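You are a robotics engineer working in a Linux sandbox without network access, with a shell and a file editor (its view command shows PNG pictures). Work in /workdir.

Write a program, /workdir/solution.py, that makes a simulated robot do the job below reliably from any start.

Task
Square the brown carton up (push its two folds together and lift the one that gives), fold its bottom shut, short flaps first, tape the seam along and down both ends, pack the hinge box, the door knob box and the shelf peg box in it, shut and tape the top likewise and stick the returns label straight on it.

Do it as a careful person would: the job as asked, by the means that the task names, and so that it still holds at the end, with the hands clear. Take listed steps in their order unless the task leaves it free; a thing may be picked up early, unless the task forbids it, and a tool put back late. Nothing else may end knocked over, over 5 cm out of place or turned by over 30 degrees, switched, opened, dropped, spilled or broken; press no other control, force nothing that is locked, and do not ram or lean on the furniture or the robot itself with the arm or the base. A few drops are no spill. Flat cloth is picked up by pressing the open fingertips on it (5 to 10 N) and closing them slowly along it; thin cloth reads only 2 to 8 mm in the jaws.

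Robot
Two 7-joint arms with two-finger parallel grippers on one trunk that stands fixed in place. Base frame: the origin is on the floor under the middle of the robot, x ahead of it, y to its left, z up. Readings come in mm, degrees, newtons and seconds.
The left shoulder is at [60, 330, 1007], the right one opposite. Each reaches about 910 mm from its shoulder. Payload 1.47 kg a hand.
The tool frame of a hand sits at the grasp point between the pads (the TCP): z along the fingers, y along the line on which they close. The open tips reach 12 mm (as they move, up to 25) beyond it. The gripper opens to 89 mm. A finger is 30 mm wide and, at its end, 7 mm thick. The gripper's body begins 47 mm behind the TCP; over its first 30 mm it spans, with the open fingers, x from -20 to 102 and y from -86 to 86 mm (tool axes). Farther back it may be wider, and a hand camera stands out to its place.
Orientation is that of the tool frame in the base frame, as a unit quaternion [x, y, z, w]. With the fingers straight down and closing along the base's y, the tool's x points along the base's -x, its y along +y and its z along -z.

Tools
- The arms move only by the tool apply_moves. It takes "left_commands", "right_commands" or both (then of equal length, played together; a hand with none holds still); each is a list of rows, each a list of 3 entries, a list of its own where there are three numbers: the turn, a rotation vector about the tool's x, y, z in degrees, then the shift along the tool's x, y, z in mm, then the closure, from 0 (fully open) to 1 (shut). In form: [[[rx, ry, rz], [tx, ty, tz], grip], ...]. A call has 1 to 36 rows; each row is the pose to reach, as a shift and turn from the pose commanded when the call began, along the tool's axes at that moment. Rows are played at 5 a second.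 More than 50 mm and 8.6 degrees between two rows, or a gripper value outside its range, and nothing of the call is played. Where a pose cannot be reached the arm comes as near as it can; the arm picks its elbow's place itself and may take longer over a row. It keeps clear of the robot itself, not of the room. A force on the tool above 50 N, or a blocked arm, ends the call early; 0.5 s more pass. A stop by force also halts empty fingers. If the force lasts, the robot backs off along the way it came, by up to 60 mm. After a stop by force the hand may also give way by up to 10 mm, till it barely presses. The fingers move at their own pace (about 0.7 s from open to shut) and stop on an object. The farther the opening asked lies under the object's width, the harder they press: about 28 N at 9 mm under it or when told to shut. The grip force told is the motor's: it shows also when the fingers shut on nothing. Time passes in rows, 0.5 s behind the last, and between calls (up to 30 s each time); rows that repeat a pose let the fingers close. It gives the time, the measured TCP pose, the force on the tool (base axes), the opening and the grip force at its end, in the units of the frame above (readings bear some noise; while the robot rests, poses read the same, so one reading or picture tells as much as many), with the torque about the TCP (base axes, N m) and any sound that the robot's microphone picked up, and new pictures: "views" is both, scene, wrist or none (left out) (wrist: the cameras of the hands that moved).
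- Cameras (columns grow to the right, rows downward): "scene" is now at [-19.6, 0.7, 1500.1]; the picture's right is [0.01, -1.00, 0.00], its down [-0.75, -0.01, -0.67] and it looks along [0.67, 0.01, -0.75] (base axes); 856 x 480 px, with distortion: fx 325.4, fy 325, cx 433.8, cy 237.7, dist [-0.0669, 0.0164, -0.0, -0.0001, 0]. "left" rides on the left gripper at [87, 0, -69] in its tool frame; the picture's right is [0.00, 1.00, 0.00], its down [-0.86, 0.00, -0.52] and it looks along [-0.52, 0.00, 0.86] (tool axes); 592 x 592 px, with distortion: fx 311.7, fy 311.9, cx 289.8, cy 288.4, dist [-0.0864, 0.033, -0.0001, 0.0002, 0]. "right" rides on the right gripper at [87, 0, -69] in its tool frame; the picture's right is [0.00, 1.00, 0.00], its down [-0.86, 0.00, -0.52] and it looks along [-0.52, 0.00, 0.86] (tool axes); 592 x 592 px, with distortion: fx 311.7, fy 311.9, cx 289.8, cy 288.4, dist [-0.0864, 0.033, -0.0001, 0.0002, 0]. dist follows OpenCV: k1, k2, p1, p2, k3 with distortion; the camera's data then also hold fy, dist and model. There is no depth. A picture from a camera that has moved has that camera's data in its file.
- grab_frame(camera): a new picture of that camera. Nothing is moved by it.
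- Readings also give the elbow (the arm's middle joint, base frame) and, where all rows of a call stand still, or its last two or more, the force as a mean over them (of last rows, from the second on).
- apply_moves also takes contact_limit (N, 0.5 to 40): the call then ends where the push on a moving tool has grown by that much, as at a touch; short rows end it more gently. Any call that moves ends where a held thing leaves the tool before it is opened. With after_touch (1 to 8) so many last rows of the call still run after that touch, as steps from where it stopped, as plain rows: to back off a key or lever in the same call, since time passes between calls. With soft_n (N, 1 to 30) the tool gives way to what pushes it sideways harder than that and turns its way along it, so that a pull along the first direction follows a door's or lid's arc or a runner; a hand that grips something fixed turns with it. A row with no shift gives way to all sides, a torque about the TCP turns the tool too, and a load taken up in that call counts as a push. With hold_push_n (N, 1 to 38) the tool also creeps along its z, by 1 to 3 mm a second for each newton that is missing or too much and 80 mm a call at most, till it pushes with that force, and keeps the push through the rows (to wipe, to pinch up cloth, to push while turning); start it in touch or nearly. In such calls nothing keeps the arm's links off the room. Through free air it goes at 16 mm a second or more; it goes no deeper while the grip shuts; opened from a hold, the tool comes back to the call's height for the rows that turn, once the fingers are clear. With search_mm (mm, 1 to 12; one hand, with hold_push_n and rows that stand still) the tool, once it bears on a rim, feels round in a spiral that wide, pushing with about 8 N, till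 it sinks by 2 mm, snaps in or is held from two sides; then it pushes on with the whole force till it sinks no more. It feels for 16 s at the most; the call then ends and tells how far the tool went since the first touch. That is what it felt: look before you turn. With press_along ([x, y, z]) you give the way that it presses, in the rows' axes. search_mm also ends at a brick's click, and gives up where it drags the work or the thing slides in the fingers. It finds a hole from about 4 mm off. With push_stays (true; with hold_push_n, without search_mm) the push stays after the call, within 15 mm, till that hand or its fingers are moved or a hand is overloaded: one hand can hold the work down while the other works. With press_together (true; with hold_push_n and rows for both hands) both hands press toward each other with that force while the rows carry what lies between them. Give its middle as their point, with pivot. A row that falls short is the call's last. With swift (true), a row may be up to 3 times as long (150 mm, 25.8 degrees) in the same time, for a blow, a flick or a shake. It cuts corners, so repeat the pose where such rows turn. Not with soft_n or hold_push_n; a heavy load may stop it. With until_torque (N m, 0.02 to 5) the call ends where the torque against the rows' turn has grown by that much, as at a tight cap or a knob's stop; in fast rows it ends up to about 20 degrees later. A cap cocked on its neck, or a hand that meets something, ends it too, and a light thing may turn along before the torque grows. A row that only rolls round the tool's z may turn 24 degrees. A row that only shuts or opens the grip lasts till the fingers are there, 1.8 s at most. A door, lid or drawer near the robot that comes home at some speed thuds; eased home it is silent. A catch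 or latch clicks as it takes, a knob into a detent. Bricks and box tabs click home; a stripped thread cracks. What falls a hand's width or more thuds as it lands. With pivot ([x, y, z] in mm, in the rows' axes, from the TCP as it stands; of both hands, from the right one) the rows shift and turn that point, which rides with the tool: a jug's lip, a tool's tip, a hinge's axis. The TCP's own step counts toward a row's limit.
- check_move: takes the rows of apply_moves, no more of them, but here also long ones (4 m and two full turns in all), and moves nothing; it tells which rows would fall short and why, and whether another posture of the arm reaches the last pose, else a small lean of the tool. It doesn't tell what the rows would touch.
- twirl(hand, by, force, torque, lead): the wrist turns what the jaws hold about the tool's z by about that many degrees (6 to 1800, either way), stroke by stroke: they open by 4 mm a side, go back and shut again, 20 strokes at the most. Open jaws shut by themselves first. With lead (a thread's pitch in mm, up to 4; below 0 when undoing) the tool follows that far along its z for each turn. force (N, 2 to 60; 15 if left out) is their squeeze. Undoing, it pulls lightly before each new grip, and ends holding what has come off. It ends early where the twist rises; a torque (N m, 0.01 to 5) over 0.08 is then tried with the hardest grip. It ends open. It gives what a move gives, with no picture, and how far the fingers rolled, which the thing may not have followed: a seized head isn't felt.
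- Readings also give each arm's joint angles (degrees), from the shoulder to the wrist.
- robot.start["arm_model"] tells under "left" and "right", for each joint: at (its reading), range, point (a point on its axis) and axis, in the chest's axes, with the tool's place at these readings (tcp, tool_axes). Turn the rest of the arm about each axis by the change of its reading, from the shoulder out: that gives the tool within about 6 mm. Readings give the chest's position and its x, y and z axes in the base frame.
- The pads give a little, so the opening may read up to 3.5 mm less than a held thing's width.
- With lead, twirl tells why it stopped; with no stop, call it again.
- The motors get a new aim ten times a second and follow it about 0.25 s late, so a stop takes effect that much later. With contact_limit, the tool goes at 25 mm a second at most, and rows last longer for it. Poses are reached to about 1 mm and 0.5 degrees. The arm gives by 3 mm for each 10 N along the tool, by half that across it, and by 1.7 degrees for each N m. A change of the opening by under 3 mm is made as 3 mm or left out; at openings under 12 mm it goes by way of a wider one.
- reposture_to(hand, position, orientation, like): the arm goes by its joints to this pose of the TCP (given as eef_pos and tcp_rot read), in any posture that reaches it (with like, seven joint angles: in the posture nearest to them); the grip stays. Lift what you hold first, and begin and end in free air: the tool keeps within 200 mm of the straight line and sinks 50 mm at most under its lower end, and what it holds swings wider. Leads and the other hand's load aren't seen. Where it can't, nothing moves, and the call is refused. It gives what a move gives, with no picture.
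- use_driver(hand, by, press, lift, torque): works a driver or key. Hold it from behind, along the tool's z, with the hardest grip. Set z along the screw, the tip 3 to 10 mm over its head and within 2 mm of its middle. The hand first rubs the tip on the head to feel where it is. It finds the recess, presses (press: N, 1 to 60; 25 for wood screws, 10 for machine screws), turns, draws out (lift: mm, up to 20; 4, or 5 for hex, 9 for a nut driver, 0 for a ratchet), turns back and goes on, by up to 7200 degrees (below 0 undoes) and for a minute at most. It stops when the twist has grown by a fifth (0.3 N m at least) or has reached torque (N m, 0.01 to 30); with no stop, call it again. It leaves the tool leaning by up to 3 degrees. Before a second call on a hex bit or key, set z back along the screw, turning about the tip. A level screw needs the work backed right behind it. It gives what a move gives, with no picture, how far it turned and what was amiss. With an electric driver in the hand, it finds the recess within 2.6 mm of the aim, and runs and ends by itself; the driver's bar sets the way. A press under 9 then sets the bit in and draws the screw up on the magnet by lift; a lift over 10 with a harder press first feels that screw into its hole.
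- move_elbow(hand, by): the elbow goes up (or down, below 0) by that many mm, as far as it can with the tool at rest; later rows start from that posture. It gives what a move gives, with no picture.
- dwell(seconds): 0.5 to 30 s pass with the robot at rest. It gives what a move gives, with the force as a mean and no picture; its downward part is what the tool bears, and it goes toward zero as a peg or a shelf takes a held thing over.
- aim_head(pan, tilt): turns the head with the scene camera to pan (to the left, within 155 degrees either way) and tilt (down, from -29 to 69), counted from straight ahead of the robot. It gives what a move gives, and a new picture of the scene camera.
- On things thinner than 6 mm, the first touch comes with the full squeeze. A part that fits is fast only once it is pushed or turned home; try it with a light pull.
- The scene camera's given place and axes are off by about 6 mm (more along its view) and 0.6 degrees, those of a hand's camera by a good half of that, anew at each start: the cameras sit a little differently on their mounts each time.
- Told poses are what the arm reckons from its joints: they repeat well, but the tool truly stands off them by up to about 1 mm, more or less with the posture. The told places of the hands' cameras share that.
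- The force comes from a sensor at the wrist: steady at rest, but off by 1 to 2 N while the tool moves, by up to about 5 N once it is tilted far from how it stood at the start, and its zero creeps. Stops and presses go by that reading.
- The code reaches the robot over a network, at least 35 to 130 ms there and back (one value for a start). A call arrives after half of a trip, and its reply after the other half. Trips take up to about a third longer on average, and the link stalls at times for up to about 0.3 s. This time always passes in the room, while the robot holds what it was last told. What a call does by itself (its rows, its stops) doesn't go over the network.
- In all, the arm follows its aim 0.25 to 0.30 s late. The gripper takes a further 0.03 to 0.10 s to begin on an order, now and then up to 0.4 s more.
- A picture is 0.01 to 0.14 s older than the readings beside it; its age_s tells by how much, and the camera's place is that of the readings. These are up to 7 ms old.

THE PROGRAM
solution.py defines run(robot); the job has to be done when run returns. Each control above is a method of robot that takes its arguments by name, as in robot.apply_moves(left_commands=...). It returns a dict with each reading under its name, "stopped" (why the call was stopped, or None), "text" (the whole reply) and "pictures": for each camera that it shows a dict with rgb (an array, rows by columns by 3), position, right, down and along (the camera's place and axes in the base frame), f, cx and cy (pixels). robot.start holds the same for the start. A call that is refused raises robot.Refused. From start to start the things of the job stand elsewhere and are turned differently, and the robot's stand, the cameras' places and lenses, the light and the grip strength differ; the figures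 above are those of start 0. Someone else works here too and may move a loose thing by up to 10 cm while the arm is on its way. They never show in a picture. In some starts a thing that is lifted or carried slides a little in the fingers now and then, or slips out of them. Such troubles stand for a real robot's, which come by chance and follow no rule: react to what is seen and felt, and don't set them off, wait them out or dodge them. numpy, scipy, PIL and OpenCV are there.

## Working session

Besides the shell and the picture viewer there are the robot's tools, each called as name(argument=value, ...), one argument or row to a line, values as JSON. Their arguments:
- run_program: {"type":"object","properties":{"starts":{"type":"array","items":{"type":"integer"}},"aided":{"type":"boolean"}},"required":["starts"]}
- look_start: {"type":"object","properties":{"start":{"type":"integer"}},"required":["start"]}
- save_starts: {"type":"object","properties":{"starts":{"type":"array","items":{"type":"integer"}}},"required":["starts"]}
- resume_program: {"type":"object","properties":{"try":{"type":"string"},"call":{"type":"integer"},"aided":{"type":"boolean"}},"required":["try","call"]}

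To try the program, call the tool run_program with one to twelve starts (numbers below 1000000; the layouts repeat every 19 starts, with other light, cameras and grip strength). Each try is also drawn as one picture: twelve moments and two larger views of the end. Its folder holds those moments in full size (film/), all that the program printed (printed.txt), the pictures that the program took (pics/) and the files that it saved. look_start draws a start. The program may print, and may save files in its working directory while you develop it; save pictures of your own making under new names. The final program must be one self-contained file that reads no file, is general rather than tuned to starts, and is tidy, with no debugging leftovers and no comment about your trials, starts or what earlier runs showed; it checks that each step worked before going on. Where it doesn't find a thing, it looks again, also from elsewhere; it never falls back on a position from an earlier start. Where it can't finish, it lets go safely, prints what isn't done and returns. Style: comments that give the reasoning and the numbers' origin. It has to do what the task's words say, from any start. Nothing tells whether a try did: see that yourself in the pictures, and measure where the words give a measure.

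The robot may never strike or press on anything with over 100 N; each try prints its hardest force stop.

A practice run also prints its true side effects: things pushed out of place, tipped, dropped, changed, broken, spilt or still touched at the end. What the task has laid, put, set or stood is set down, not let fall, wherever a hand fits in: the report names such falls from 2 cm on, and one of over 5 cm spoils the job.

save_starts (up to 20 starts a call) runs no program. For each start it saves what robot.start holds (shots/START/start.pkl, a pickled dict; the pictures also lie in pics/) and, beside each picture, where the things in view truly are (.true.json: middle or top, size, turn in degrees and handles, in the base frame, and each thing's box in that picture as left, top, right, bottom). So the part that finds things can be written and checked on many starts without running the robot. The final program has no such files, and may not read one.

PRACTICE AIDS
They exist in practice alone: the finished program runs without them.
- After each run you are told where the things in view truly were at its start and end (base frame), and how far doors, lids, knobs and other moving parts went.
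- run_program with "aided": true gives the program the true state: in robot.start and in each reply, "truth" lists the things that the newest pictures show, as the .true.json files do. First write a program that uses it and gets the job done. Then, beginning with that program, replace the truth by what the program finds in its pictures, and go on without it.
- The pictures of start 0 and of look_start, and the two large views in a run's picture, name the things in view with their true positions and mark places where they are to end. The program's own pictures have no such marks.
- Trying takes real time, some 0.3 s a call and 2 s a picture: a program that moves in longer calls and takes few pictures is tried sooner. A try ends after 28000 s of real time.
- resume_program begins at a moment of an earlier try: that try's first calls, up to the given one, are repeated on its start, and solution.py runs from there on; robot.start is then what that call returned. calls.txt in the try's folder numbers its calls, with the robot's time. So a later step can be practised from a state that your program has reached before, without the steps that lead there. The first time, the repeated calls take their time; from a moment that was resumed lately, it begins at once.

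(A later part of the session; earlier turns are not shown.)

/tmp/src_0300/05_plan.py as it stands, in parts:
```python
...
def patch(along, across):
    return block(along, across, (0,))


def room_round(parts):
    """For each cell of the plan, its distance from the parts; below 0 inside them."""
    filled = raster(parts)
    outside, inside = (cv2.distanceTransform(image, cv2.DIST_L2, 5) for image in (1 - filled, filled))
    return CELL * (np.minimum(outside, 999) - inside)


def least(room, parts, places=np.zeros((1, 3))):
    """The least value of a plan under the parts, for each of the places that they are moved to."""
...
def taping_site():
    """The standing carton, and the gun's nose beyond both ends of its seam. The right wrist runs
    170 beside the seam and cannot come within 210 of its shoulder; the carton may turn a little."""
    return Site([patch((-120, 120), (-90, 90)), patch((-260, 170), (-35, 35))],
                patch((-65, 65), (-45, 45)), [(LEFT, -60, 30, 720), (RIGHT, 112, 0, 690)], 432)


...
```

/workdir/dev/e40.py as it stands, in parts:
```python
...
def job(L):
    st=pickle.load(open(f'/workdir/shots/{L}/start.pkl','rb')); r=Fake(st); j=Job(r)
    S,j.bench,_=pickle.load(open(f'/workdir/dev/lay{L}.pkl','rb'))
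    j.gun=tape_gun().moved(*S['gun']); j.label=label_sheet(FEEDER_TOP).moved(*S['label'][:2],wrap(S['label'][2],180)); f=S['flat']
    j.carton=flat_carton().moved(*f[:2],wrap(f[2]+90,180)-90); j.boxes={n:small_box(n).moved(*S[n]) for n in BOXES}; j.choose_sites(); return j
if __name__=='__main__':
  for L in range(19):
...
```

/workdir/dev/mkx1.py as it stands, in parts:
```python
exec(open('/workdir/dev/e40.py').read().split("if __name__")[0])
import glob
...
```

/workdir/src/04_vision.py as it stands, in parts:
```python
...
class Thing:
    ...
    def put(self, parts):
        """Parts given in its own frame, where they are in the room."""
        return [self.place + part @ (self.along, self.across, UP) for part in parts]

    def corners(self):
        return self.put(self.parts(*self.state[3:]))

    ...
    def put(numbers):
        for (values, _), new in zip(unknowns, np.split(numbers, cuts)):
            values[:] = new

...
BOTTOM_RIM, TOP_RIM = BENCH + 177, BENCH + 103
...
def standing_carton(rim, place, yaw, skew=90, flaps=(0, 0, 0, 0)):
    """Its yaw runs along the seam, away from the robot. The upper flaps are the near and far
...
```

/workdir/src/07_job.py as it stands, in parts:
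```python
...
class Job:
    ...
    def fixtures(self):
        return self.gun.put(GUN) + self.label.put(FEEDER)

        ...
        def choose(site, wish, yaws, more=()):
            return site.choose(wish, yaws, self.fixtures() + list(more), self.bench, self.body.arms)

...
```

run_program(
  starts=[0,3,8,10,13,14,15,16],
  aided=true,
)

```text
start 0: the program ran to its end; ended at 718 s after 483 calls; force stops 0; side effects: none; picture: runs/082_start0/film.png
truly, at the start (base frame, mm): brown carton middle [629.0, -155.0, 722.0], turned -90.0 degrees; hinge box middle [530.0, 106.0, 738.0], turned -142.0 degrees; brown carton inside top [584.0, -155.0, 798.0], turned -90.0 degrees; door knob box middle [532.0, 223.0, 739.0], turned 119.0 degrees; shelf peg box middle [667.0, 103.0, 735.0], turned 161.0 degrees; returns label middle [791.0, 58.0, 795.0], turned -121.0 degrees; brown carton back bottom flap middle [539.0, -305.0, 731.0], turned to 0.0 degrees (shut 90.0, open 0.0); brown carton front bottom flap middle [540.0, -155.0, 722.0], turned to 0.0 degrees (shut 90.0, open 0.0); brown carton left bottom flap middle [544.0, -120.0, 728.0], turned to 0.0 degrees (shut 90.0, open 0.0); brown carton back wall middle [628.0, -305.0, 731.0], turned to 178.0 degrees (shut 90.0, open 0.0); brown carton left wall middle [629.0, -120.0, 728.0], turned to 2.0 degrees (shut 90.0, open 0.0)
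truly, at the end (base frame, mm): brown carton middle [629.0, -155.0, 722.0], turned -90.0 degrees; hinge box middle [530.0, 106.0, 738.0], turned -142.0 degrees; brown carton inside top [584.0, -155.0, 798.0], turned -90.0 degrees; door knob box middle [532.0, 223.0, 739.0], turned 119.0 degrees; shelf peg box middle [667.0, 103.0, 735.0], turned 161.0 degrees; returns label middle [791.0, 58.0, 795.0], turned -121.0 degrees; brown carton left wall middle [629.0, -120.0, 728.0], turned to 2.0 degrees (shut 90.0, open 0.0); brown carton left bottom flap middle [544.0, -120.0, 728.0], turned to 0.0 degrees (shut 90.0, open 0.0); brown carton left top flap middle [714.0, -120.0, 728.0], turned to 0.0 degrees (shut 90.0, open 0.0); brown carton front bottom flap middle [540.0, -155.0, 722.0], turned to 0.0 degrees (shut 90.0, open 0.0); brown carton front top flap middle [717.0, -155.0, 722.0], turned to 0.0 degrees (shut 90.0, open 0.0); label feeder middle [813.0, 45.0, 757.0], turned -121.0 degrees; brown carton back wall middle [628.0, -305.0, 731.0], turned to 178.0 degrees (shut 90.0, open 0.0); brown carton back bottom flap middle [539.0, -305.0, 731.0], turned to 0.0 degrees (shut 90.0, open 0.0); brown carton back top flap middle [717.0, -305.0, 731.0], turned to 0.0 degrees (shut 90.0, open 0.0)
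truly, parts that move: brown carton back bottom flap turns from 90 (shut) to 0 (open) degrees: 0 at the start, 0 to 0 on the way, 0 at the end; brown carton front bottom flap turns from 90 (shut) to 0 (open) degrees: 0 at the start, 0 to 0 on the way, 0 at the end; brown carton left bottom flap turns from 90 (shut) to 0 (open) degrees: 0 at the start, 0 to 0 on the way, 0 at the end; brown carton back wall turns from 90 (shut) to 0 (open) degrees: 178 at the start, 178 to 178 on the way, 178 at the end; brown carton left wall turns from 90 (shut) to 0 (open) degrees: 2 at the start, 2 to 2 on the way, 2 at the end; brown carton back top flap turns from 90 (shut) to 0 (open) degrees: 0 at the start, 0 to 0 on the way, 0 at the end; brown carton front top flap turns from 90 (shut) to 0 (open) degrees: 0 at the start, 0 to 0 on the way, 0 at the end; brown carton left top flap turns from 90 (shut) to 0 (open) degrees: 0 at the start, 0 to 0 on the way, 0 at the end

start 3: the program ran to its end; ended at 710 s after 479 calls; force stops 0; side effects: none; picture: runs/082_start3/film.png
truly, at the start (base frame, mm): brown carton middle [660.0, -213.0, 722.0], turned -90.0 degrees; hinge box middle [632.0, 4.0, 738.0], turned -158.0 degrees; brown carton inside top [615.0, -213.0, 798.0], turned -90.0 degrees; door knob box middle [641.0, 107.0, 739.0], turned -49.0 degrees; shelf peg box middle [813.0, 167.0, 735.0], turned 23.0 degrees; returns label middle [840.0, 49.0, 795.0], turned -86.0 degrees; brown carton left bottom flap middle [575.0, -179.0, 728.0], turned to 0.0 degrees (shut 90.0, open 0.0); brown carton front bottom flap middle [571.0, -214.0, 722.0], turned to 0.0 degrees (shut 90.0, open 0.0); brown carton back bottom flap middle [572.0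, -364.0, 731.0], turned to 0.0 degrees (shut 90.0, open 0.0); brown carton left wall middle [660.0, -178.0, 728.0], turned to 2.0 degrees (shut 90.0, open 0.0); brown carton back wall middle [661.0, -363.0, 731.0], turned to 178.0 degrees (shut 90.0, open 0.0)
truly, at the end (base frame, mm): brown carton middle [660.0, -213.0, 722.0], turned -90.0 degrees; hinge box middle [632.0, 4.0, 738.0], turned -158.0 degrees; brown carton inside top [615.0, -213.0, 798.0], turned -90.0 degrees; door knob box middle [641.0, 107.0, 739.0], turned -49.0 degrees; shelf peg box middle [813.0, 167.0, 735.0], turned 23.0 degrees; returns label middle [840.0, 49.0, 795.0], turned -86.0 degrees; brown carton left wall middle [660.0, -178.0, 728.0], turned to 2.0 degrees (shut 90.0, open 0.0); brown carton left bottom flap middle [575.0, -179.0, 728.0], turned to 0.0 degrees (shut 90.0, open 0.0); brown carton left top flap middle [745.0, -177.0, 728.0], turned to 0.0 degrees (shut 90.0, open 0.0); brown carton front bottom flap middle [571.0, -214.0, 722.0], turned to 0.0 degrees (shut 90.0, open 0.0); brown carton front top flap middle [749.0, -212.0, 722.0], turned to 0.0 degrees (shut 90.0, open 0.0); label feeder middle [866.0, 51.0, 757.0], turned -86.0 degrees; brown carton back wall middle [661.0, -363.0, 731.0], turned to 178.0 degrees (shut 90.0, open 0.0); brown carton back bottom flap middle [572.0, -364.0, 731.0], turned to 0.0 degrees (shut 90.0, open 0.0); brown carton back top flap middle [750.0, -362.0, 731.0], turned to 0.0 degrees (shut 90.0, open 0.0)
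truly, parts that move: brown carton left bottom flap turns from 90 (shut) to 0 (open) degrees: 0 at the start, 0 to 0 on the way, 0 at the end; brown carton front bottom flap turns from 90 (shut) to 0 (open) degrees: 0 at the start, 0 to 0 on the way, 0 at the end; brown carton back bottom flap turns from 90 (shut) to 0 (open) degrees: 0 at the start, 0 to 0 on the way, 0 at the end; brown carton left wall turns from 90 (shut) to 0 (open) degrees: 2 at the start, 2 to 2 on the way, 2 at the end; brown carton back wall turns from 90 (shut) to 0 (open) degrees: 178 at the start, 178 to 178 on the way, 178 at the end; brown carton back top flap turns from 90 (shut) to 0 (open) degrees: 0 at the start, 0 to 0 on the way, 0 at the end; brown carton front top flap turns from 90 (shut) to 0 (open) degrees: 0 at the start, 0 to 0 on the way, 0 at the end; brown carton left top flap turns from 90 (shut) to 0 (open) degrees: 0 at the start, 0 to 0 on the way, 0 at the end

start 8: the program ran to its end; ended at 723 s after 489 calls; force stops 0; side effects: none; picture: runs/082_start8/film.png
truly, at the start (base frame, mm): brown carton middle [691.0, -185.0, 722.0], turned -97.0 degrees; hinge box middle [585.0, 174.0, 738.0], turned -157.0 degrees; brown carton inside top [646.0, -180.0, 798.0], turned -97.0 degrees; door knob box middle [518.0, -54.0, 739.0], turned 45.0 degrees; shelf peg box middle [530.0, 48.0, 735.0], turned -145.0 degrees; returns label middle [713.0, 9.0, 795.0], turned -69.0 degrees; brown carton back bottom flap middle [585.0, -324.0, 731.0], turned to 0.0 degrees (shut 90.0, open 0.0); brown carton right bottom flap middle [585.0, -359.0, 724.0], turned to -0.0 degrees (shut 90.0, open 0.0); brown carton front bottom flap middle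 [602.0, -175.0, 722.0], turned to 0.0 degrees (shut 90.0, open 0.0); brown carton left bottom flap middle [610.0, -140.0, 728.0], turned to 0.0 degrees (shut 90.0, open 0.0); brown carton back wall middle [674.0, -334.0, 731.0], turned to 178.0 degrees (shut 90.0, open 0.0)
truly, at the end (base frame, mm): brown carton middle [691.0, -185.0, 722.0], turned -97.0 degrees; hinge box middle [585.0, 174.0, 738.0], turned -157.0 degrees; brown carton inside top [646.0, -180.0, 798.0], turned -97.0 degrees; door knob box middle [518.0, -54.0, 739.0], turned 45.0 degrees; shelf peg box middle [530.0, 48.0, 735.0], turned -145.0 degrees; returns label middle [713.0, 9.0, 795.0], turned -69.0 degrees; brown carton left bottom flap middle [610.0, -140.0, 728.0], turned to 0.0 degrees (shut 90.0, open 0.0); brown carton front bottom flap middle [602.0, -175.0, 722.0], turned to 0.0 degrees (shut 90.0, open 0.0); brown carton left wall middle [695.0, -150.0, 728.0], turned to 2.0 degrees (shut 90.0, open 0.0); brown carton back bottom flap middle [585.0, -324.0, 731.0], turned to 0.0 degrees (shut 90.0, open 0.0); brown carton back wall middle [674.0, -334.0, 731.0], turned to 178.0 degrees (shut 90.0, open 0.0); brown carton right bottom flap middle [585.0, -359.0, 724.0], turned to -0.0 degrees (shut 90.0, open 0.0); brown carton left top flap middle [779.0, -160.0, 728.0], turned to 0.0 degrees (shut 90.0, open 0.0); brown carton front top flap middle [779.0, -195.0, 722.0], turned to 0.0 degrees (shut 90.0, open 0.0); brown carton back top flap middle [762.0, -344.0, 731.0], turned to 0.0 degrees (shut 90.0, open 0.0); label feeder middle [737.0, 18.0, 757.0], turned -69.0 degrees
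truly, parts that move: brown carton back bottom flap turns from 90 (shut) to 0 (open) degrees: 0 at the start, 0 to 0 on the way, 0 at the end; brown carton right bottom flap turns from 90 (shut) to 0 (open) degrees: -0 at the start, -0 to -0 on the way, -0 at the end; brown carton front bottom flap turns from 90 (shut) to 0 (open) degrees: 0 at the start, 0 to 0 on the way, 0 at the end; brown carton left bottom flap turns from 90 (shut) to 0 (open) degrees: 0 at the start, 0 to 0 on the way, 0 at the end; brown carton back wall turns from 90 (shut) to 0 (open) degrees: 178 at the start, 178 to 178 on the way, 178 at the end; brown carton back top flap turns from 90 (shut) to 0 (open) degrees: 0 at the start, 0 to 0 on the way, 0 at the end; brown carton left wall turns from 90 (shut) to 0 (open) degrees: 2 at the start, 2 to 2 on the way, 2 at the end; brown carton front top flap turns from 90 (shut) to 0 (open) degrees: 0 at the start, 0 to 0 on the way, 0 at the end

start 10: the program ran to its end; ended at 714 s after 485 calls; force stops 0; side effects: none; picture: runs/082_start10/film.png
truly, at the start (base frame, mm): brown carton middle [645.0, -277.0, 722.0], turned -66.0 degrees; hinge box middle [531.0, -59.0, 738.0], turned 81.0 degrees; brown carton inside top [604.0, -295.0, 798.0], turned -66.0 degrees; door knob box middle [700.0, -18.0, 739.0], turned 169.0 degrees; shelf peg box middle [538.0, 71.0, 735.0], turned 124.0 degrees; returns label middle [787.0, -72.0, 795.0], turned -91.0 degrees; brown carton left bottom flap middle [553.0, -280.0, 728.0], turned to 0.0 degrees (shut 90.0, open 0.0); brown carton front bottom flap middle [564.0, -314.0, 722.0], turned to 0.0 degrees (shut 90.0, open 0.0); brown carton left wall middle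 [631.0, -245.0, 728.0], turned to 2.0 degrees (shut 90.0, open 0.0); brown carton back bottom flap middle [625.0, -450.0, 731.0], turned to 0.0 degrees (shut 90.0, open 0.0); brown carton back wall middle [706.0, -414.0, 731.0], turned to 178.0 degrees (shut 90.0, open 0.0); brown carton left top flap middle [708.0, -210.0, 728.0], turned to 0.0 degrees (shut 90.0, open 0.0)
truly, at the end (base frame, mm): brown carton middle [645.0, -277.0, 722.0], turned -66.0 degrees; hinge box middle [531.0, -59.0, 738.0], turned 81.0 degrees; brown carton inside top [604.0, -295.0, 798.0], turned -66.0 degrees; door knob box middle [700.0, -18.0, 739.0], turned 169.0 degrees; shelf peg box middle [538.0, 71.0, 735.0], turned 124.0 degrees; returns label middle [787.0, -72.0, 795.0], turned -91.0 degrees; brown carton left wall middle [631.0, -245.0, 728.0], turned to 2.0 degrees (shut 90.0, open 0.0); brown carton left bottom flap middle [553.0, -280.0, 728.0], turned to 0.0 degrees (shut 90.0, open 0.0); brown carton left top flap middle [708.0, -210.0, 728.0], turned to 0.0 degrees (shut 90.0, open 0.0); brown carton front bottom flap middle [564.0, -314.0, 722.0], turned to 0.0 degrees (shut 90.0, open 0.0); brown carton front top flap middle [726.0, -241.0, 722.0], turned to 0.0 degrees (shut 90.0, open 0.0); label feeder middle [813.0, -72.0, 757.0], turned -91.0 degrees; brown carton back wall middle [706.0, -414.0, 731.0], turned to 178.0 degrees (shut 90.0, open 0.0); brown carton back bottom flap middle [625.0, -450.0, 731.0], turned to 0.0 degrees (shut 90.0, open 0.0); brown carton back top flap middle [787.0, -378.0, 731.0], turned to 0.0 degrees (shut 90.0, open 0.0)
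truly, parts that move: brown carton left bottom flap turns from 90 (shut) to 0 (open) degrees: 0 at the start, 0 to 0 on the way, 0 at the end; brown carton front bottom flap turns from 90 (shut) to 0 (open) degrees: 0 at the start, 0 to 0 on the way, 0 at the end; brown carton left wall turns from 90 (shut) to 0 (open) degrees: 2 at the start, 2 to 2 on the way, 2 at the end; brown carton back bottom flap turns from 90 (shut) to 0 (open) degrees: 0 at the start, 0 to 0 on the way, 0 at the end; brown carton back wall turns from 90 (shut) to 0 (open) degrees: 178 at the start, 178 to 178 on the way, 178 at the end; brown carton left top flap turns from 90 (shut) to 0 (open) degrees: 0 at the start, 0 to 0 on the way, 0 at the end; brown carton back top flap turns from 90 (shut) to 0 (open) degrees: 0 at the start, 0 to 0 on the way, 0 at the end; brown carton front top flap turns from 90 (shut) to 0 (open) degrees: 0 at the start, 0 to 0 on the way, 0 at the end

start 13: the program ran to its end; ended at 724 s after 493 calls; force stops 0; side effects: none; picture: runs/082_start13/film.png
truly, at the start (base frame, mm): brown carton middle [534.0, -228.0, 722.0], turned -65.0 degrees; hinge box middle [549.0, -6.0, 738.0], turned -105.0 degrees; brown carton inside top [494.0, -247.0, 798.0], turned -65.0 degrees; door knob box middle [715.0, 141.0, 739.0], turned 173.0 degrees; shelf peg box middle [451.0, 109.0, 735.0], turned 72.0 degrees; returns label middle [723.0, 14.0, 795.0], turned -90.0 degrees; brown carton left bottom flap middle [442.0, -232.0, 728.0], turned to 0.0 degrees (shut 90.0, open 0.0); brown carton front bottom flap middle [453.0, -266.0, 722.0], turned to 0.0 degrees (shut 90.0, open 0.0); brown carton left wall middle [519.0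, -196.0, 728.0], turned to 2.0 degrees (shut 90.0, open 0.0); brown carton back bottom flap middle [517.0, -401.0, 731.0], turned to 0.0 degrees (shut 90.0, open 0.0); brown carton back wall middle [597.0, -364.0, 731.0], turned to 178.0 degrees (shut 90.0, open 0.0); brown carton left top flap middle [596.0, -160.0, 728.0], turned to 0.0 degrees (shut 90.0, open 0.0); brown carton front top flap middle [614.0, -190.0, 722.0], turned to 0.0 degrees (shut 90.0, open 0.0); brown carton back top flap middle [678.0, -326.0, 731.0], turned to 0.0 degrees (shut 90.0, open 0.0); label feeder middle [749.0, 14.0, 757.0], turned -90.0 degrees; red tape gun middle [612.0, -606.0, 749.0], turned 10.0 degrees
truly, at the end (base frame, mm): brown carton middle [534.0, -228.0, 722.0], turned -65.0 degrees; hinge box middle [549.0, -6.0, 738.0], turned -105.0 degrees; brown carton inside top [494.0, -247.0, 798.0], turned -65.0 degrees; door knob box middle [715.0, 141.0, 739.0], turned 173.0 degrees; shelf peg box middle [451.0, 109.0, 735.0], turned 72.0 degrees; returns label middle [723.0, 14.0, 795.0], turned -90.0 degrees; brown carton left top flap middle [596.0, -160.0, 728.0], turned to 0.0 degrees (shut 90.0, open 0.0); brown carton front top flap middle [614.0, -190.0, 722.0], turned to 0.0 degrees (shut 90.0, open 0.0); brown carton left wall middle [519.0, -196.0, 728.0], turned to 2.0 degrees (shut 90.0, open 0.0); label feeder middle [749.0, 14.0, 757.0], turned -90.0 degrees; brown carton back top flap middle [678.0, -326.0, 731.0], turned to 0.0 degrees (shut 90.0, open 0.0); brown carton left bottom flap middle [442.0, -232.0, 728.0], turned to 0.0 degrees (shut 90.0, open 0.0); brown carton back wall middle [597.0, -364.0, 731.0], turned to 178.0 degrees (shut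 90.0, open 0.0); brown carton front bottom flap middle [453.0, -266.0, 722.0], turned to 0.0 degrees (shut 90.0, open 0.0); brown carton back bottom flap middle [517.0, -401.0, 731.0], turned to 0.0 degrees (shut 90.0, open 0.0); carton leaflet middle [984.0, -313.0, 853.0], turned -76.0 degrees
truly, parts that move: brown carton left bottom flap turns from 90 (shut) to 0 (open) degrees: 0 at the start, 0 to 0 on the way, 0 at the end; brown carton front bottom flap turns from 90 (shut) to 0 (open) degrees: 0 at the start, 0 to 0 on the way, 0 at the end; brown carton left wall turns from 90 (shut) to 0 (open) degrees: 2 at the start, 2 to 2 on the way, 2 at the end; brown carton back bottom flap turns from 90 (shut) to 0 (open) degrees: 0 at the start, 0 to 0 on the way, 0 at the end; brown carton back wall turns from 90 (shut) to 0 (open) degrees: 178 at the start, 178 to 178 on the way, 178 at the end; brown carton left top flap turns from 90 (shut) to 0 (open) degrees: 0 at the start, 0 to 0 on the way, 0 at the end; brown carton front top flap turns from 90 (shut) to 0 (open) degrees: 0 at the start, 0 to 0 on the way, 0 at the end; brown carton back top flap turns from 90 (shut) to 0 (open) degrees: 0 at the start, 0 to 0 on the way, 0 at the end

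start 14: the program ran to its end; ended at 723 s after 492 calls; force stops 0; side effects: none; picture: runs/082_start14/film.png
truly, at the start (base frame, mm): brown carton middle [563.0, -191.0, 722.0], turned -92.0 degrees; hinge box middle [509.0, 104.0, 738.0], turned -111.0 degrees; brown carton inside top [519.0, -189.0, 798.0], turned -92.0 degrees; door knob box middle [624.0, 134.0, 739.0], turned 128.0 degrees; shelf peg box middle [622.0, 238.0, 735.0], turned -105.0 degrees; returns label middle [786.0, 0.0, 795.0], turned -58.0 degrees; brown carton back bottom flap middle [468.0, -337.0, 731.0], turned to 0.0 degrees (shut 90.0, open 0.0); brown carton back wall middle [557.0, -341.0, 731.0], turned to 178.0 degrees (shut 90.0, open 0.0); brown carton front bottom flap middle [474.0, -187.0, 722.0], turned to 0.0 degrees (shut 90.0, open 0.0); brown carton left bottom flap middle [480.0, -152.0, 728.0], turned to 0.0 degrees (shut 90.0, open 0.0); brown carton back top flap middle [646.0, -345.0, 731.0], turned to 0.0 degrees (shut 90.0, open 0.0); brown carton left wall middle [565.0, -156.0, 728.0], turned to 2.0 degrees (shut 90.0, open 0.0); brown carton front top flap middle [652.0, -195.0, 722.0], turned to 0.0 degrees (shut 90.0, open 0.0); brown carton left top flap middle [649.0, -160.0, 728.0], turned to 0.0 degrees (shut 90.0, open 0.0); label feeder middle [808.0, 14.0, 757.0], turned -58.0 degrees; red tape gun middle [662.0, -556.0, 749.0], turned 10.0 degrees
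truly, at the end (base frame, mm): brown carton middle [563.0, -191.0, 722.0], turned -92.0 degrees; hinge box middle [509.0, 104.0, 738.0], turned -111.0 degrees; brown carton inside top [519.0, -189.0, 798.0], turned -92.0 degrees; door knob box middle [624.0, 134.0, 739.0], turned 128.0 degrees; shelf peg box middle [622.0, 238.0, 735.0], turned -105.0 degrees; returns label middle [786.0, 0.0, 795.0], turned -58.0 degrees; brown carton left wall middle [565.0, -156.0, 728.0], turned to 2.0 degrees (shut 90.0, open 0.0); brown carton left top flap middle [649.0, -160.0, 728.0], turned to 0.0 degrees (shut 90.0, open 0.0); brown carton left bottom flap middle [480.0, -152.0, 728.0], turned to 0.0 degrees (shut 90.0, open 0.0); brown carton front top flap middle [652.0, -195.0, 722.0], turned to 0.0 degrees (shut 90.0, open 0.0); brown carton front bottom flap middle [474.0, -187.0, 722.0], turned to 0.0 degrees (shut 90.0, open 0.0); brown carton back wall middle [557.0, -341.0, 731.0], turned to 178.0 degrees (shut 90.0, open 0.0); brown carton back top flap middle [646.0, -345.0, 731.0], turned to 0.0 degrees (shut 90.0, open 0.0); brown carton back bottom flap middle [468.0, -337.0, 731.0], turned to 0.0 degrees (shut 90.0, open 0.0); label feeder middle [808.0, 14.0, 757.0], turned -58.0 degrees
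truly, parts that move: brown carton back bottom flap turns from 90 (shut) to 0 (open) degrees: 0 at the start, 0 to 0 on the way, 0 at the end; brown carton back wall turns from 90 (shut) to 0 (open) degrees: 178 at the start, 178 to 178 on the way, 178 at the end; brown carton front bottom flap turns from 90 (shut) to 0 (open) degrees: 0 at the start, 0 to 0 on the way, 0 at the end; brown carton left bottom flap turns from 90 (shut) to 0 (open) degrees: 0 at the start, 0 to 0 on the way, 0 at the end; brown carton back top flap turns from 90 (shut) to 0 (open) degrees: 0 at the start, 0 to 0 on the way, 0 at the end; brown carton left wall turns from 90 (shut) to 0 (open) degrees: 2 at the start, 2 to 2 on the way, 2 at the end; brown carton front top flap turns from 90 (shut) to 0 (open) degrees: 0 at the start, 0 to 0 on the way, 0 at the end; brown carton left top flap turns from 90 (shut) to 0 (open) degrees: 0 at the start, 0 to 0 on the way, 0 at the end

start 15: the program ran to its end; ended at 683 s after 481 calls; force stops 0; side effects: none; picture: runs/082_start15/film.png
truly, at the start (base frame, mm): brown carton middle [625.0, -217.0, 722.0], turned -87.0 degrees; hinge box middle [535.0, 29.0, 738.0], turned -89.0 degrees; brown carton inside top [581.0, -219.0, 798.0], turned -87.0 degrees; door knob box middle [569.0, 175.0, 739.0], turned -37.0 degrees; shelf peg box middle [736.0, 162.0, 735.0], turned -1.0 degrees; returns label middle [660.0, 10.0, 795.0], turned -76.0 degrees; brown carton left bottom flap middle [539.0, -186.0, 728.0], turned to 0.0 degrees (shut 90.0, open 0.0); brown carton front bottom flap middle [536.0, -221.0, 722.0], turned to 0.0 degrees (shut 90.0, open 0.0); brown carton back bottom flap middle [544.0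, -371.0, 731.0], turned to 0.0 degrees (shut 90.0, open 0.0); brown carton left wall middle [623.0, -182.0, 728.0], turned to 2.0 degrees (shut 90.0, open 0.0); brown carton back wall middle [632.0, -367.0, 731.0], turned to 178.0 degrees (shut 90.0, open 0.0); brown carton left top flap middle [708.0, -178.0, 728.0], turned to 0.0 degrees (shut 90.0, open 0.0); brown carton front top flap middle [714.0, -213.0, 722.0], turned to 0.0 degrees (shut 90.0, open 0.0); label feeder middle [686.0, 16.0, 757.0], turned -76.0 degrees; brown carton back top flap middle [721.0, -362.0, 731.0], turned to 0.0 degrees (shut 90.0, open 0.0)
truly, at the end (base frame, mm): brown carton middle [625.0, -217.0, 722.0], turned -87.0 degrees; hinge box middle [535.0, 29.0, 738.0], turned -89.0 degrees; brown carton inside top [581.0, -219.0, 798.0], turned -87.0 degrees; door knob box middle [569.0, 175.0, 739.0], turned -37.0 degrees; shelf peg box middle [736.0, 162.0, 735.0], turned -1.0 degrees; returns label middle [660.0, 10.0, 795.0], turned -76.0 degrees; brown carton left bottom flap middle [539.0, -186.0, 728.0], turned to 0.0 degrees (shut 90.0, open 0.0); brown carton left wall middle [623.0, -182.0, 728.0], turned to 2.0 degrees (shut 90.0, open 0.0); brown carton front bottom flap middle [536.0, -221.0, 722.0], turned to 0.0 degrees (shut 90.0, open 0.0); brown carton left top flap middle [708.0, -178.0, 728.0], turned to 0.0 degrees (shut 90.0, open 0.0); brown carton front top flap middle [714.0, -213.0, 722.0], turned to 0.0 degrees (shut 90.0, open 0.0); brown carton back bottom flap middle [544.0, -371.0, 731.0], turned to 0.0 degrees (shut 90.0, open 0.0); brown carton back wall middle [632.0, -367.0, 731.0], turned to 178.0 degrees (shut 90.0, open 0.0); label feeder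 middle [686.0, 16.0, 757.0], turned -76.0 degrees; brown carton back top flap middle [721.0, -362.0, 731.0], turned to 0.0 degrees (shut 90.0, open 0.0); carton leaflet middle [932.0, -185.0, 853.0], turned -89.0 degrees
truly, parts that move: brown carton left bottom flap turns from 90 (shut) to 0 (open) degrees: 0 at the start, 0 to 0 on the way, 0 at the end; brown carton front bottom flap turns from 90 (shut) to 0 (open) degrees: 0 at the start, 0 to 0 on the way, 0 at the end; brown carton back bottom flap turns from 90 (shut) to 0 (open) degrees: 0 at the start, 0 to 0 on the way, 0 at the end; brown carton left wall turns from 90 (shut) to 0 (open) degrees: 2 at the start, 2 to 2 on the way, 2 at the end; brown carton back wall turns from 90 (shut) to 0 (open) degrees: 178 at the start, 178 to 178 on the way, 178 at the end; brown carton left top flap turns from 90 (shut) to 0 (open) degrees: 0 at the start, 0 to 0 on the way, 0 at the end; brown carton front top flap turns from 90 (shut) to 0 (open) degrees: 0 at the start, 0 to 0 on the way, 0 at the end; brown carton back top flap turns from 90 (shut) to 0 (open) degrees: 0 at the start, 0 to 0 on the way, 0 at the end

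start 16: the program ran to its end; ended at 722 s after 484 calls; force stops 0; side effects: none; picture: runs/082_start16/film.png
truly, at the start (base frame, mm): brown carton middle [631.0, -253.0, 722.0], turned -83.0 degrees; hinge box middle [578.0, -36.0, 738.0], turned -45.0 degrees; brown carton inside top [587.0, -259.0, 798.0], turned -83.0 degrees; door knob box middle [679.0, 89.0, 739.0], turned -159.0 degrees; shelf peg box middle [590.0, 195.0, 735.0], turned -64.0 degrees; returns label middle [830.0, 46.0, 795.0], turned -68.0 degrees; brown carton left bottom flap middle [542.0, -229.0, 728.0], turned to 0.0 degrees (shut 90.0, open 0.0); brown carton front bottom flap middle [543.0, -264.0, 722.0], turned to 0.0 degrees (shut 90.0, open 0.0); brown carton back bottom flap middle [562.0, -413.0, 731.0], turned to 0.0 degrees (shut 90.0, open 0.0); brown carton left wall middle [627.0, -218.0, 728.0], turned to 2.0 degrees (shut 90.0, open 0.0); brown carton back wall middle [650.0, -402.0, 731.0], turned to 178.0 degrees (shut 90.0, open 0.0)
truly, at the end (base frame, mm): brown carton middle [631.0, -253.0, 722.0], turned -83.0 degrees; hinge box middle [578.0, -36.0, 738.0], turned -45.0 degrees; brown carton inside top [587.0, -259.0, 798.0], turned -83.0 degrees; door knob box middle [679.0, 89.0, 739.0], turned -159.0 degrees; shelf peg box middle [590.0, 195.0, 735.0], turned -64.0 degrees; returns label middle [830.0, 46.0, 795.0], turned -68.0 degrees; brown carton left wall middle [627.0, -218.0, 728.0], turned to 2.0 degrees (shut 90.0, open 0.0); brown carton left top flap middle [711.0, -207.0, 728.0], turned to 0.0 degrees (shut 90.0, open 0.0); brown carton left bottom flap middle [542.0, -229.0, 728.0], turned to 0.0 degrees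 (shut 90.0, open 0.0); brown carton front top flap middle [719.0, -242.0, 722.0], turned to 0.0 degrees (shut 90.0, open 0.0); brown carton front bottom flap middle [543.0, -264.0, 722.0], turned to 0.0 degrees (shut 90.0, open 0.0); label feeder middle [854.0, 56.0, 757.0], turned -68.0 degrees; brown carton back wall middle [650.0, -402.0, 731.0], turned to 178.0 degrees (shut 90.0, open 0.0); brown carton back top flap middle [738.0, -390.0, 731.0], turned to 0.0 degrees (shut 90.0, open 0.0); brown carton back bottom flap middle [562.0, -413.0, 731.0], turned to 0.0 degrees (shut 90.0, open 0.0); carton leaflet middle [975.0, -278.0, 853.0], turned -94.0 degrees
truly, parts that move: brown carton left bottom flap turns from 90 (shut) to 0 (open) degrees: 0 at the start, 0 to 0 on the way, 0 at the end; brown carton front bottom flap turns from 90 (shut) to 0 (open) degrees: 0 at the start, 0 to 0 on the way, 0 at the end; brown carton back bottom flap turns from 90 (shut) to 0 (open) degrees: 0 at the start, 0 to 0 on the way, 0 at the end; brown carton left wall turns from 90 (shut) to 0 (open) degrees: 2 at the start, 2 to 2 on the way, 2 at the end; brown carton back wall turns from 90 (shut) to 0 (open) degrees: 178 at the start, 178 to 178 on the way, 178 at the end; brown carton back top flap turns from 90 (shut) to 0 (open) degrees: 0 at the start, 0 to 0 on the way, 0 at the end; brown carton front top flap turns from 90 (shut) to 0 (open) degrees: 0 at the start, 0 to 0 on the way, 0 at the end; brown carton left top flap turns from 90 (shut) to 0 (open) degrees: 0 at the start, 0 to 0 on the way, 0 at the end
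```

```bash
cd /workdir; for s in 0 3 8 10 13 14 15 16; do cat runs/082_start$s/log.txt | sed 's/  */ /g;s/\[ /[/g;s/single/S/;s/porch/P/;s/ real//;s/ pred//' | cut -c1-150; done
```

```text
L 0
823 S 2.6 [38 26 50 140 78 -77 90] [32 29 56 140 77 -80 89] room 15.0 err [1.6 0.5] 
823 S 3.3 [-14 -62 94 157 37 -1 162] [-15 -63 95 155 44 1 157] room 18.0 err [2.1 0.5] 
823 P 2.5 [37 26 51 140 78 -77 90] [37 27 51 140 78 -77 90] room 17.0 err [2.3 0.4] 
823 P 3.0 [-6 -33 69 150 -83 19 -108] [-10 -40 71 151 -75 13 -113] room 18.0 err [1.7 0.7] 
823 P 3.1 [-27 -50 105 134 133 -19 62] [-30 -40 113 139 108 -27 85] room 39.0 err [33.4 0.3] S19 S20 S21
823 P 3.3 [-14 -61 93 157 35 -1 163] [-14 -63 95 155 47 0 154] room 20.0 err [2.8 0.5] 
897 S 1.9 [-8 -64 78 154 34 10 154] [-7 -64 78 154 36 10 153] room 22.0 err [2.2 0.5] 
897 S 2.7 [-11 -75 82 151 60 18 136] [-11 -74 81 151 57 18 138] room 27.0 err [1.6 0.6] 
897 P 1.8 [-8 -64 78 154 33 10 155] [-8 -65 78 154 37 11 152] room 21.0 err [3. 0.5] 
897 P 2.5 [-11 -74 82 151 59 18 136] [-10 -73 82 152 56 16 138] room 26.0 err [1.9 0.4] 
897 P 4.4 [-5 -58 72 156 7 8 174] [-6 -62 76 155 28 9 158] room 17.0 err [3.1 0.5] 
897 P 6.4 [168 81 -98 150 67 24 131] [168 84 -98 150 70 26 129] room 6.0 err [1.7 0.5] 
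L 3
823 S 2.9 [29 29 54 138 72 -77 86] [26 31 58 138 72 -79 85] room 16.0 err [1.9 0.6] 
823 S 3.7 [-41 -34 118 141 90 -30 97] [27 30 56 138 72 -78 86] room 16.0 err [3.3 0.6] 
823 P 2.7 [28 29 54 138 72 -77 86] [28 29 55 138 72 -77 86] room 17.0 err [1.4 0.4] 
823 P 3.7 [-40 -34 118 141 90 -30 97] [-41 -34 118 141 90 -30 97] room 30.0 err [1.9 0.5] 
823 P 4.0 [-33 -54 103 132 138 -13 55] [-38 -54 94 132 169 -4 14] room 6.0 err [100.2 0.5] S22 S23 S24
823 P 4.8 [-26 -58 101 149 69 -6 129] [-25 -57 100 151 55 -7 142] room 28.0 err [1.8 0.4] 
897 S 2.6 [-15 -56 78 153 25 3 157] [-15 -56 78 152 26 3 157] room 18.0 err [3.9 0.7] 
897 S 3.5 [163 61 -98 151 47 6 140] [162 67 -96 148 62 11 129] room 10.0 err [3. 0.5] 
897 P 2.4 [-15 -56 79 153 27 3 155] [-16 -57 80 152 32 3 152] room 21.0 err [2.7 0.5] 
897 P 2.9 [-17 -64 83 149 55 8 134] [-16 -63 82 150 54 7 135] room 29.0 err [4. 0.6] 
897 P 4.8 [-13 -53 73 154 2 2 175] [-15 -56 78 153 28 3 155] room 16.0 err [2.6 0.6] 
897 P 9.4 [156 104 -101 145 90 45 117] [161 73 -96 147 70 15 124] room 11.0 err [3.1 0.6] 
L 8
823 S 5.7 [-22 -87 92 145 52 30 162] [-28 -65 92 156 27 6 174] room 1.0 err [121.4 0.7] S21 S22 S23 S24
823 S 7.4 [158 95 -88 144 60 36 157] [153 66 -89 156 28 6 174] room 1.0 err [108.8 0.4] S21 S22 S23 S24
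823 P 3.4 [56 28 26 125 95 -76 87] [67 26 14 126 98 -71 87] room 21.0 err [83.8 4.7] S25
823 P 5.8 [-22 -86 92 145 51 30 163] [-27 -66 92 156 28 7 174] room 1.0 err [114.1 0.5] S21 S22 S23 S24
823 P 6.8 [-42 -79 83 118 -142 -37 -17] [-42 -59 89 126 -174 -23 5] room 1.0 err [139. 4.] S16 S17 S18 S20 S21 S22 S23 S24 S25
823 P 7.1 [-57 -37 131 121 124 -45 71] [-56 -37 130 122 124 -45 71] room 33.0 err [76.1 4. ] S24 S25
897 S 4.3 [-21 -82 80 143 41 34 160] [-20 -76 80 144 31 30 167] room 5.0 err [103.3 4.9] S23 S24 S25
897 S 8.5 [154 102 -102 141 62 48 146] [160 76 -100 144 31 30 167] room 6.0 err [105.2 4.7] S23 S24 S25
897 P 2.4 [65 18 16 120 104 -73 73] [41 22 44 121 98 -81 74] room 14.0 err [118.2 5.1] S23 S24 S25
897 P 3.4 [122 25 -50 118 122 -55 62] [35 21 47 124 96 -80 75] room 15.0 err [124.8 5.2] S22 S23 S24 S25
897 P 3.5 [-59 -24 132 118 121 -55 63] [-59 -18 129 127 112 -53 68] room 25.0 err [137.6 4.7] S22 S23 S24 S25
897 P 4.4 [-21 -82 80 143 40 34 160] [-20 -76 79 144 32 31 166] room 9.0 err [115.2 4.6] S23 S24 S25
L 10
823 S 6.5 [-19 -89 91 142 48 36 167] [-21 -77 92 148 38 23 171] room 0.0 err [86.2 0.5] S22 S23 S24
823 S 7.9 [160 98 -90 141 58 43 161] [159 78 -89 148 39 24 170] room 0.0 err [83.5 1. ] S22 S23 S24 S25
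823 P 4.2 [70 29 16 120 101 -74 85] [75 29 10 120 103 -72 85] room 22.0 err [107.4 5. ] S23 S24 S25
823 P 4.4 [92 29 -9 119 109 -65 82] [93 29 -10 118 110 -64 81] room 30.0 err [112.1 4.6] S23 S24 S25
823 P 4.8 [-57 -39 133 116 129 -49 68] [54 34 34 120 94 -83 87] room 11.0 err [105.4 5.1] S23 S24 S25
823 P 5.0 [121 38 -45 116 127 -50 69] [117 35 -38 117 122 -52 73] room 17.0 err [106.5 4.9] S23 S24 S25
897 S 5.1 [-20 -85 80 140 39 39 164] [-18 -75 79 142 25 33 174] room -0.0 err [47.8 0.5] S23 S24
897 S 9.3 [155 106 -104 137 60 55 150] [162 74 -100 142 24 33 174] room 0.0 err [58.1 0.5] S23 S24
897 P 3.2 [76 20 8 115 108 -74 71] [81 20 2 115 110 -72 70] room 19.0 err [83.7 4.7] S24 S25
897 P 3.8 [119 26 -42 113 123 -59 61] [114 25 -37 113 121 -61 63] room 28.0 err [83.1 4.1] S24 S25
897 P 4.1 [-59 -27 135 113 125 -58 60] [-59 -27 135 112 125 -58 60] room 25.0 err [86.6 4. ] S24 S25
897 P 5.1 [-19 -84 80 140 38 39 165] [-18 -74 80 142 23 33 175] room 0.0 err [68.1 2.9] S23 S24 S25
L 13
823 S 2.4 [31 25 52 142 77 -77 90] [37 22 46 142 79 -73 91] room 21.0 err [1.6 0.4] 
823 S 3.6 [-18 -60 92 159 33 -3 164] [-18 -61 95 157 46 -2 154] room 20.0 err [2.2 0.6] 
823 P 2.3 [28 27 55 142 77 -79 90] [40 21 42 143 79 -72 92] room 23.0 err [1.9 0.6] 
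823 P 3.0 [-7 -31 65 151 -86 21 -107] [-16 -44 71 152 -75 8 -113] room 23.0 err [3.6 0.6] 
823 P 3.5 [-30 -52 102 135 140 -16 54] [-34 -55 91 137 170 -5 15] room 5.0 err [106.1 0.4] S21 S22 S23 S24
823 P 3.6 [-18 -60 92 159 33 -3 164] [-18 -62 95 157 50 -1 151] room 20.0 err [2.8 0.7] 
897 S 2.1 [-10 -62 76 156 30 8 157] [-11 -62 76 156 32 9 155] room 20.0 err [3.3 0.5] 
897 S 2.9 [-14 -72 81 153 57 16 136] [-14 -70 81 153 54 14 138] room 24.0 err [1.8 0.5] 
897 P 2.1 [-11 -63 77 156 32 9 155] [-11 -63 78 155 35 9 153] room 21.0 err [1.8 0.4] 
897 P 2.8 [-14 -73 81 153 58 16 136] [-14 -71 81 153 56 14 137] room 25.0 err [1.8 0.5] 
897 P 4.4 [-8 -57 71 157 6 7 174] [-11 -62 77 156 31 8 156] room 16.0 err [1.8 0.5] 
897 P 6.5 [165 79 -98 151 67 22 130] [164 81 -99 151 69 24 128] room 9.0 err [1.6 0.4] 
L 14
823 S 6.4 [-18 -89 91 139 47 35 167] [-20 -74 93 148 34 20 174] room 1.0 err [97.6 2.3] S22 S23 S24 S25
823 S 7.8 [161 99 -91 137 58 43 160] [160 75 -87 148 36 20 172] room 0.0 err [99.3 2.6] S22 S23 S24 S25
823 P 4.7 [71 32 18 116 100 -76 83] [52 38 40 116 91 -87 85] room 8.0 err [118.3 4.9] S23 S24 S25
823 P 5.0 [106 33 -22 114 115 -59 76] [51 39 42 116 90 -88 85] room 7.0 err [119.8 5. ] S23 S24 S25
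823 P 6.5 [-18 -89 91 139 48 36 167] [-20 -74 93 148 32 19 175] room -1.0 err [98.3 3.3] S22 S23 S24 S25
823 P 6.8 [-40 -77 87 108 -152 -42 -3] [-41 -63 72 125 -141 -31 -33] room 13.0 err [152.9 7.2] S14 S15 S16 S17 S18 S19 S20 S21 S22 S23 S24 S25
897 S 4.6 [-61 -29 140 109 124 -59 59] [-53 -30 128 111 129 -54 56] room 1.0 err [116.8 4.5] S22 S23 S24 S25
897 S 5.0 [-19 -85 80 137 39 39 164] [-17 -73 80 142 25 30 173] room 2.0 err [113.7 4.9] S22 S23 S24 S25
897 P 3.8 [84 23 3 111 109 -72 69] [86 20 -2 114 109 -69 69] room 26.0 err [120.7 5.1] S22 S23 S24 S25
897 P 4.0 [107 25 -25 110 118 -64 64] [105 22 -23 114 114 -63 66] room 31.0 err [119.2 5. ] S22 S23 S24 S25
897 P 4.6 [-55 -32 131 108 130 -56 55] [-68 -24 148 113 118 -61 64] room 26.0 err [123.1 5. ] S22 S23 S24 S25
897 P 5.0 [-19 -84 81 137 38 39 165] [-16 -73 80 141 25 31 173] room 2.0 err [124.5 5. ] S22 S23 S24 S25
L 15
823 S 6.1 [-18 -89 91 144 49 35 166] [-18 -79 92 148 37 26 174] room 1.0 err [69.6 3.2] S22 S23 S24 S25
823 S 7.8 [162 99 -90 143 60 43 159] [161 79 -88 148 38 25 173] room 2.0 err [74.6 3. ] S22 S23 S24 S25
823 P 3.9 [69 28 16 123 101 -74 87] [75 27 9 122 103 -71 85] room 23.0 err [106. 4.7] S23 S24 S25
823 P 4.6 [-55 -38 131 119 128 -48 69] [50 33 37 123 94 -83 88] room 10.0 err [104. 5.] S23 S24 S25
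823 P 4.7 [123 37 -46 119 126 -49 71] [118 34 -40 120 122 -52 74] room 36.0 err [112.4 4.7] S23 S24 S25
823 P 5.4 [46 35 42 123 92 -86 88] [55 30 32 124 96 -80 88] room 14.0 err [107.1 5.1] S23 S24 S25
897 S 4.7 [-18 -85 80 142 39 38 163] [-18 -82 79 145 38 34 162] room 13.0 err [121.4 4.9] S22 S23 S24 S25
897 S 9.8 [156 108 -104 139 62 56 148] [163 77 -101 143 29 34 171] room -0.0 err [24.2 0.4] S24
897 P 2.8 [71 19 13 119 106 -74 73] [75 18 9 118 107 -73 72] room 17.0 err [79.3 4.7] S25
897 P 3.4 [120 24 -42 116 121 -59 64] [114 22 -35 117 118 -62 66] room 27.0 err [81.7 5.2] S25
897 P 3.7 [-60 -24 137 116 122 -59 63] [-60 -25 136 116 123 -59 62] room 25.0 err [84.2 4.9] S25
897 P 4.8 [-18 -84 80 142 38 38 164] [-17 -78 79 143 30 35 170] room -0.0 err [82.4 4.5] S24 S25
L 16
823 S 3.1 [31 32 56 137 77 -82 88] [34 30 53 137 78 -80 88] room 15.0 err [1.8 0.5] 
823 S 3.7 [-17 -65 94 154 39 3 162] [-18 -66 96 153 47 4 156] room 17.0 err [2.2 0.5] 
823 P 2.9 [31 32 56 137 77 -83 87] [34 30 52 136 78 -80 88] room 14.0 err [2.7 0.5] 
823 P 3.5 [-33 -47 109 132 128 -23 66] [-39 -35 120 137 106 -34 86] room 30.0 err [2.6 0.6] 
823 P 3.7 [-17 -64 94 155 37 3 163] [-17 -66 95 154 48 4 155] room 18.0 err [2.5 0.5] 
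823 P 4.2 [-17 -74 97 151 65 11 142] [-17 -74 96 151 63 11 144] room 26.0 err [2.9 0.5] 
897 S 2.5 [-11 -64 78 153 29 12 159] [-12 -65 79 152 32 13 157] room 17.0 err [3.1 0.5] 
897 S 3.4 [-14 -75 82 150 55 20 141] [-14 -74 82 150 52 19 143] room 27.0 err [2.2 0.5] 
897 P 2.4 [-12 -66 79 152 36 13 155] [-12 -67 80 152 38 14 153] room 21.0 err [2.3 0.4] 
897 P 3.6 [-15 -80 82 149 61 23 137] [-15 -77 82 149 58 21 139] room 29.0 err [3.3 0.5] 
897 P 4.2 [-9 -59 74 154 11 10 173] [-12 -65 78 152 32 13 158] room 17.0 err [3.7 0.6] 
897 P 6.4 [164 84 -98 148 66 27 134] [164 83 -98 148 64 26 135] room 9.0 err [1.7 0.4] 
```

```bash
cd /workdir; cat > dev/e44.py <<'E'
exec(open('/workdir/dev/e40.py').read().split("if __name__")[0])
for L in range(19):
    j=job(L); s=j.sites['taping']; t=taping_site().choose((605,-170,-35),range(-55,-34,4),j.fixtures(),j.bench,j.body.arms)
    before=j.label.put([patch((-210,-100),(-55,55))])
    c=standing_carton(TOP_RIM,t.place,t.yaw)
    print(L,j.label.state.round(),s.state,t.state,'room',least(room_round(j.fixtures()),t.corners()).round(),'label room',least(room_round(before),c.corners()[:1]).round())
E
python3 dev/e44.py
```

```text
0 [791.  58. -32.] [ 605. -170.  -35.] [ 605. -170.  -35.] room [144.] label room [149.]
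1 [698. 101. -15.] [ 605. -170.  -35.] [ 605. -170.  -35.] room [120.] label room [124.]
2 [761. 106.   4.] [ 605. -170.  -35.] [ 605. -170.  -35.] room [126.] label room [84.]
3 [837.  51.   4.] [ 641. -170.  -35.] [ 641. -170.  -35.] room [136.] label room [40.]
4 [703. 213.  -2.] [ 605. -170.  -35.] [ 605. -170.  -35.] room [72.] label room [208.]
5 [825.  37. -24.] [ 605. -170.  -35.] [ 605. -170.  -35.] room [144.] label room [123.]
6 [702. 129.  -0.] [ 605. -170.  -35.] [ 605. -170.  -35.] room [120.] label room [120.]
7 [747. 106.  -5.] [ 605. -170.  -35.] [ 605. -170.  -35.] room [154.] label room [112.]
8 [713.   8.  21.] [ 557. -278.  -55.] [ 605. -170.  -35.] room [51.] label room [-55.]
9 [791.  66.  10.] [ 593. -170.  -35.] [ 605. -170.  -35.] room [143.] label room [37.]
10 [788. -73.  -1.] [ 533. -254.  -55.] [ 605. -170.  -35.] room [29.] label room [-44.]
11 [709.  53.   2.] [ 605. -182.  -35.] [ 605. -170.  -35.] room [87.] label room [36.]
12 [764. 102. -21.] [ 605. -170.  -35.] [ 605. -170.  -35.] room [126.] label room [149.]
13 [723.  14.   0.] [ 617. -218.  -39.] [ 605. -170.  -35.] room [64.] label room [-4.]
14 [786.   2.  32.] [ 533. -206.  -51.] [ 605. -170.  -35.] room [87.] label room [-37.]
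15 [658.  11.  14.] [ 533. -266.  -55.] [ 605. -170.  -35.] room [25.] label room [-18.]
16 [829.  46.  22.] [ 605. -194.  -39.] [ 605. -170.  -35.] room [145.] label room [20.]
17 [702. 130.   0.] [ 605. -170.  -35.] [ 605. -170.  -35.] room [120.] label room [120.]
18 [694.  58. -24.] [ 605. -170.  -35.] [ 605. -170.  -35.] room [87.] label room [95.]
```

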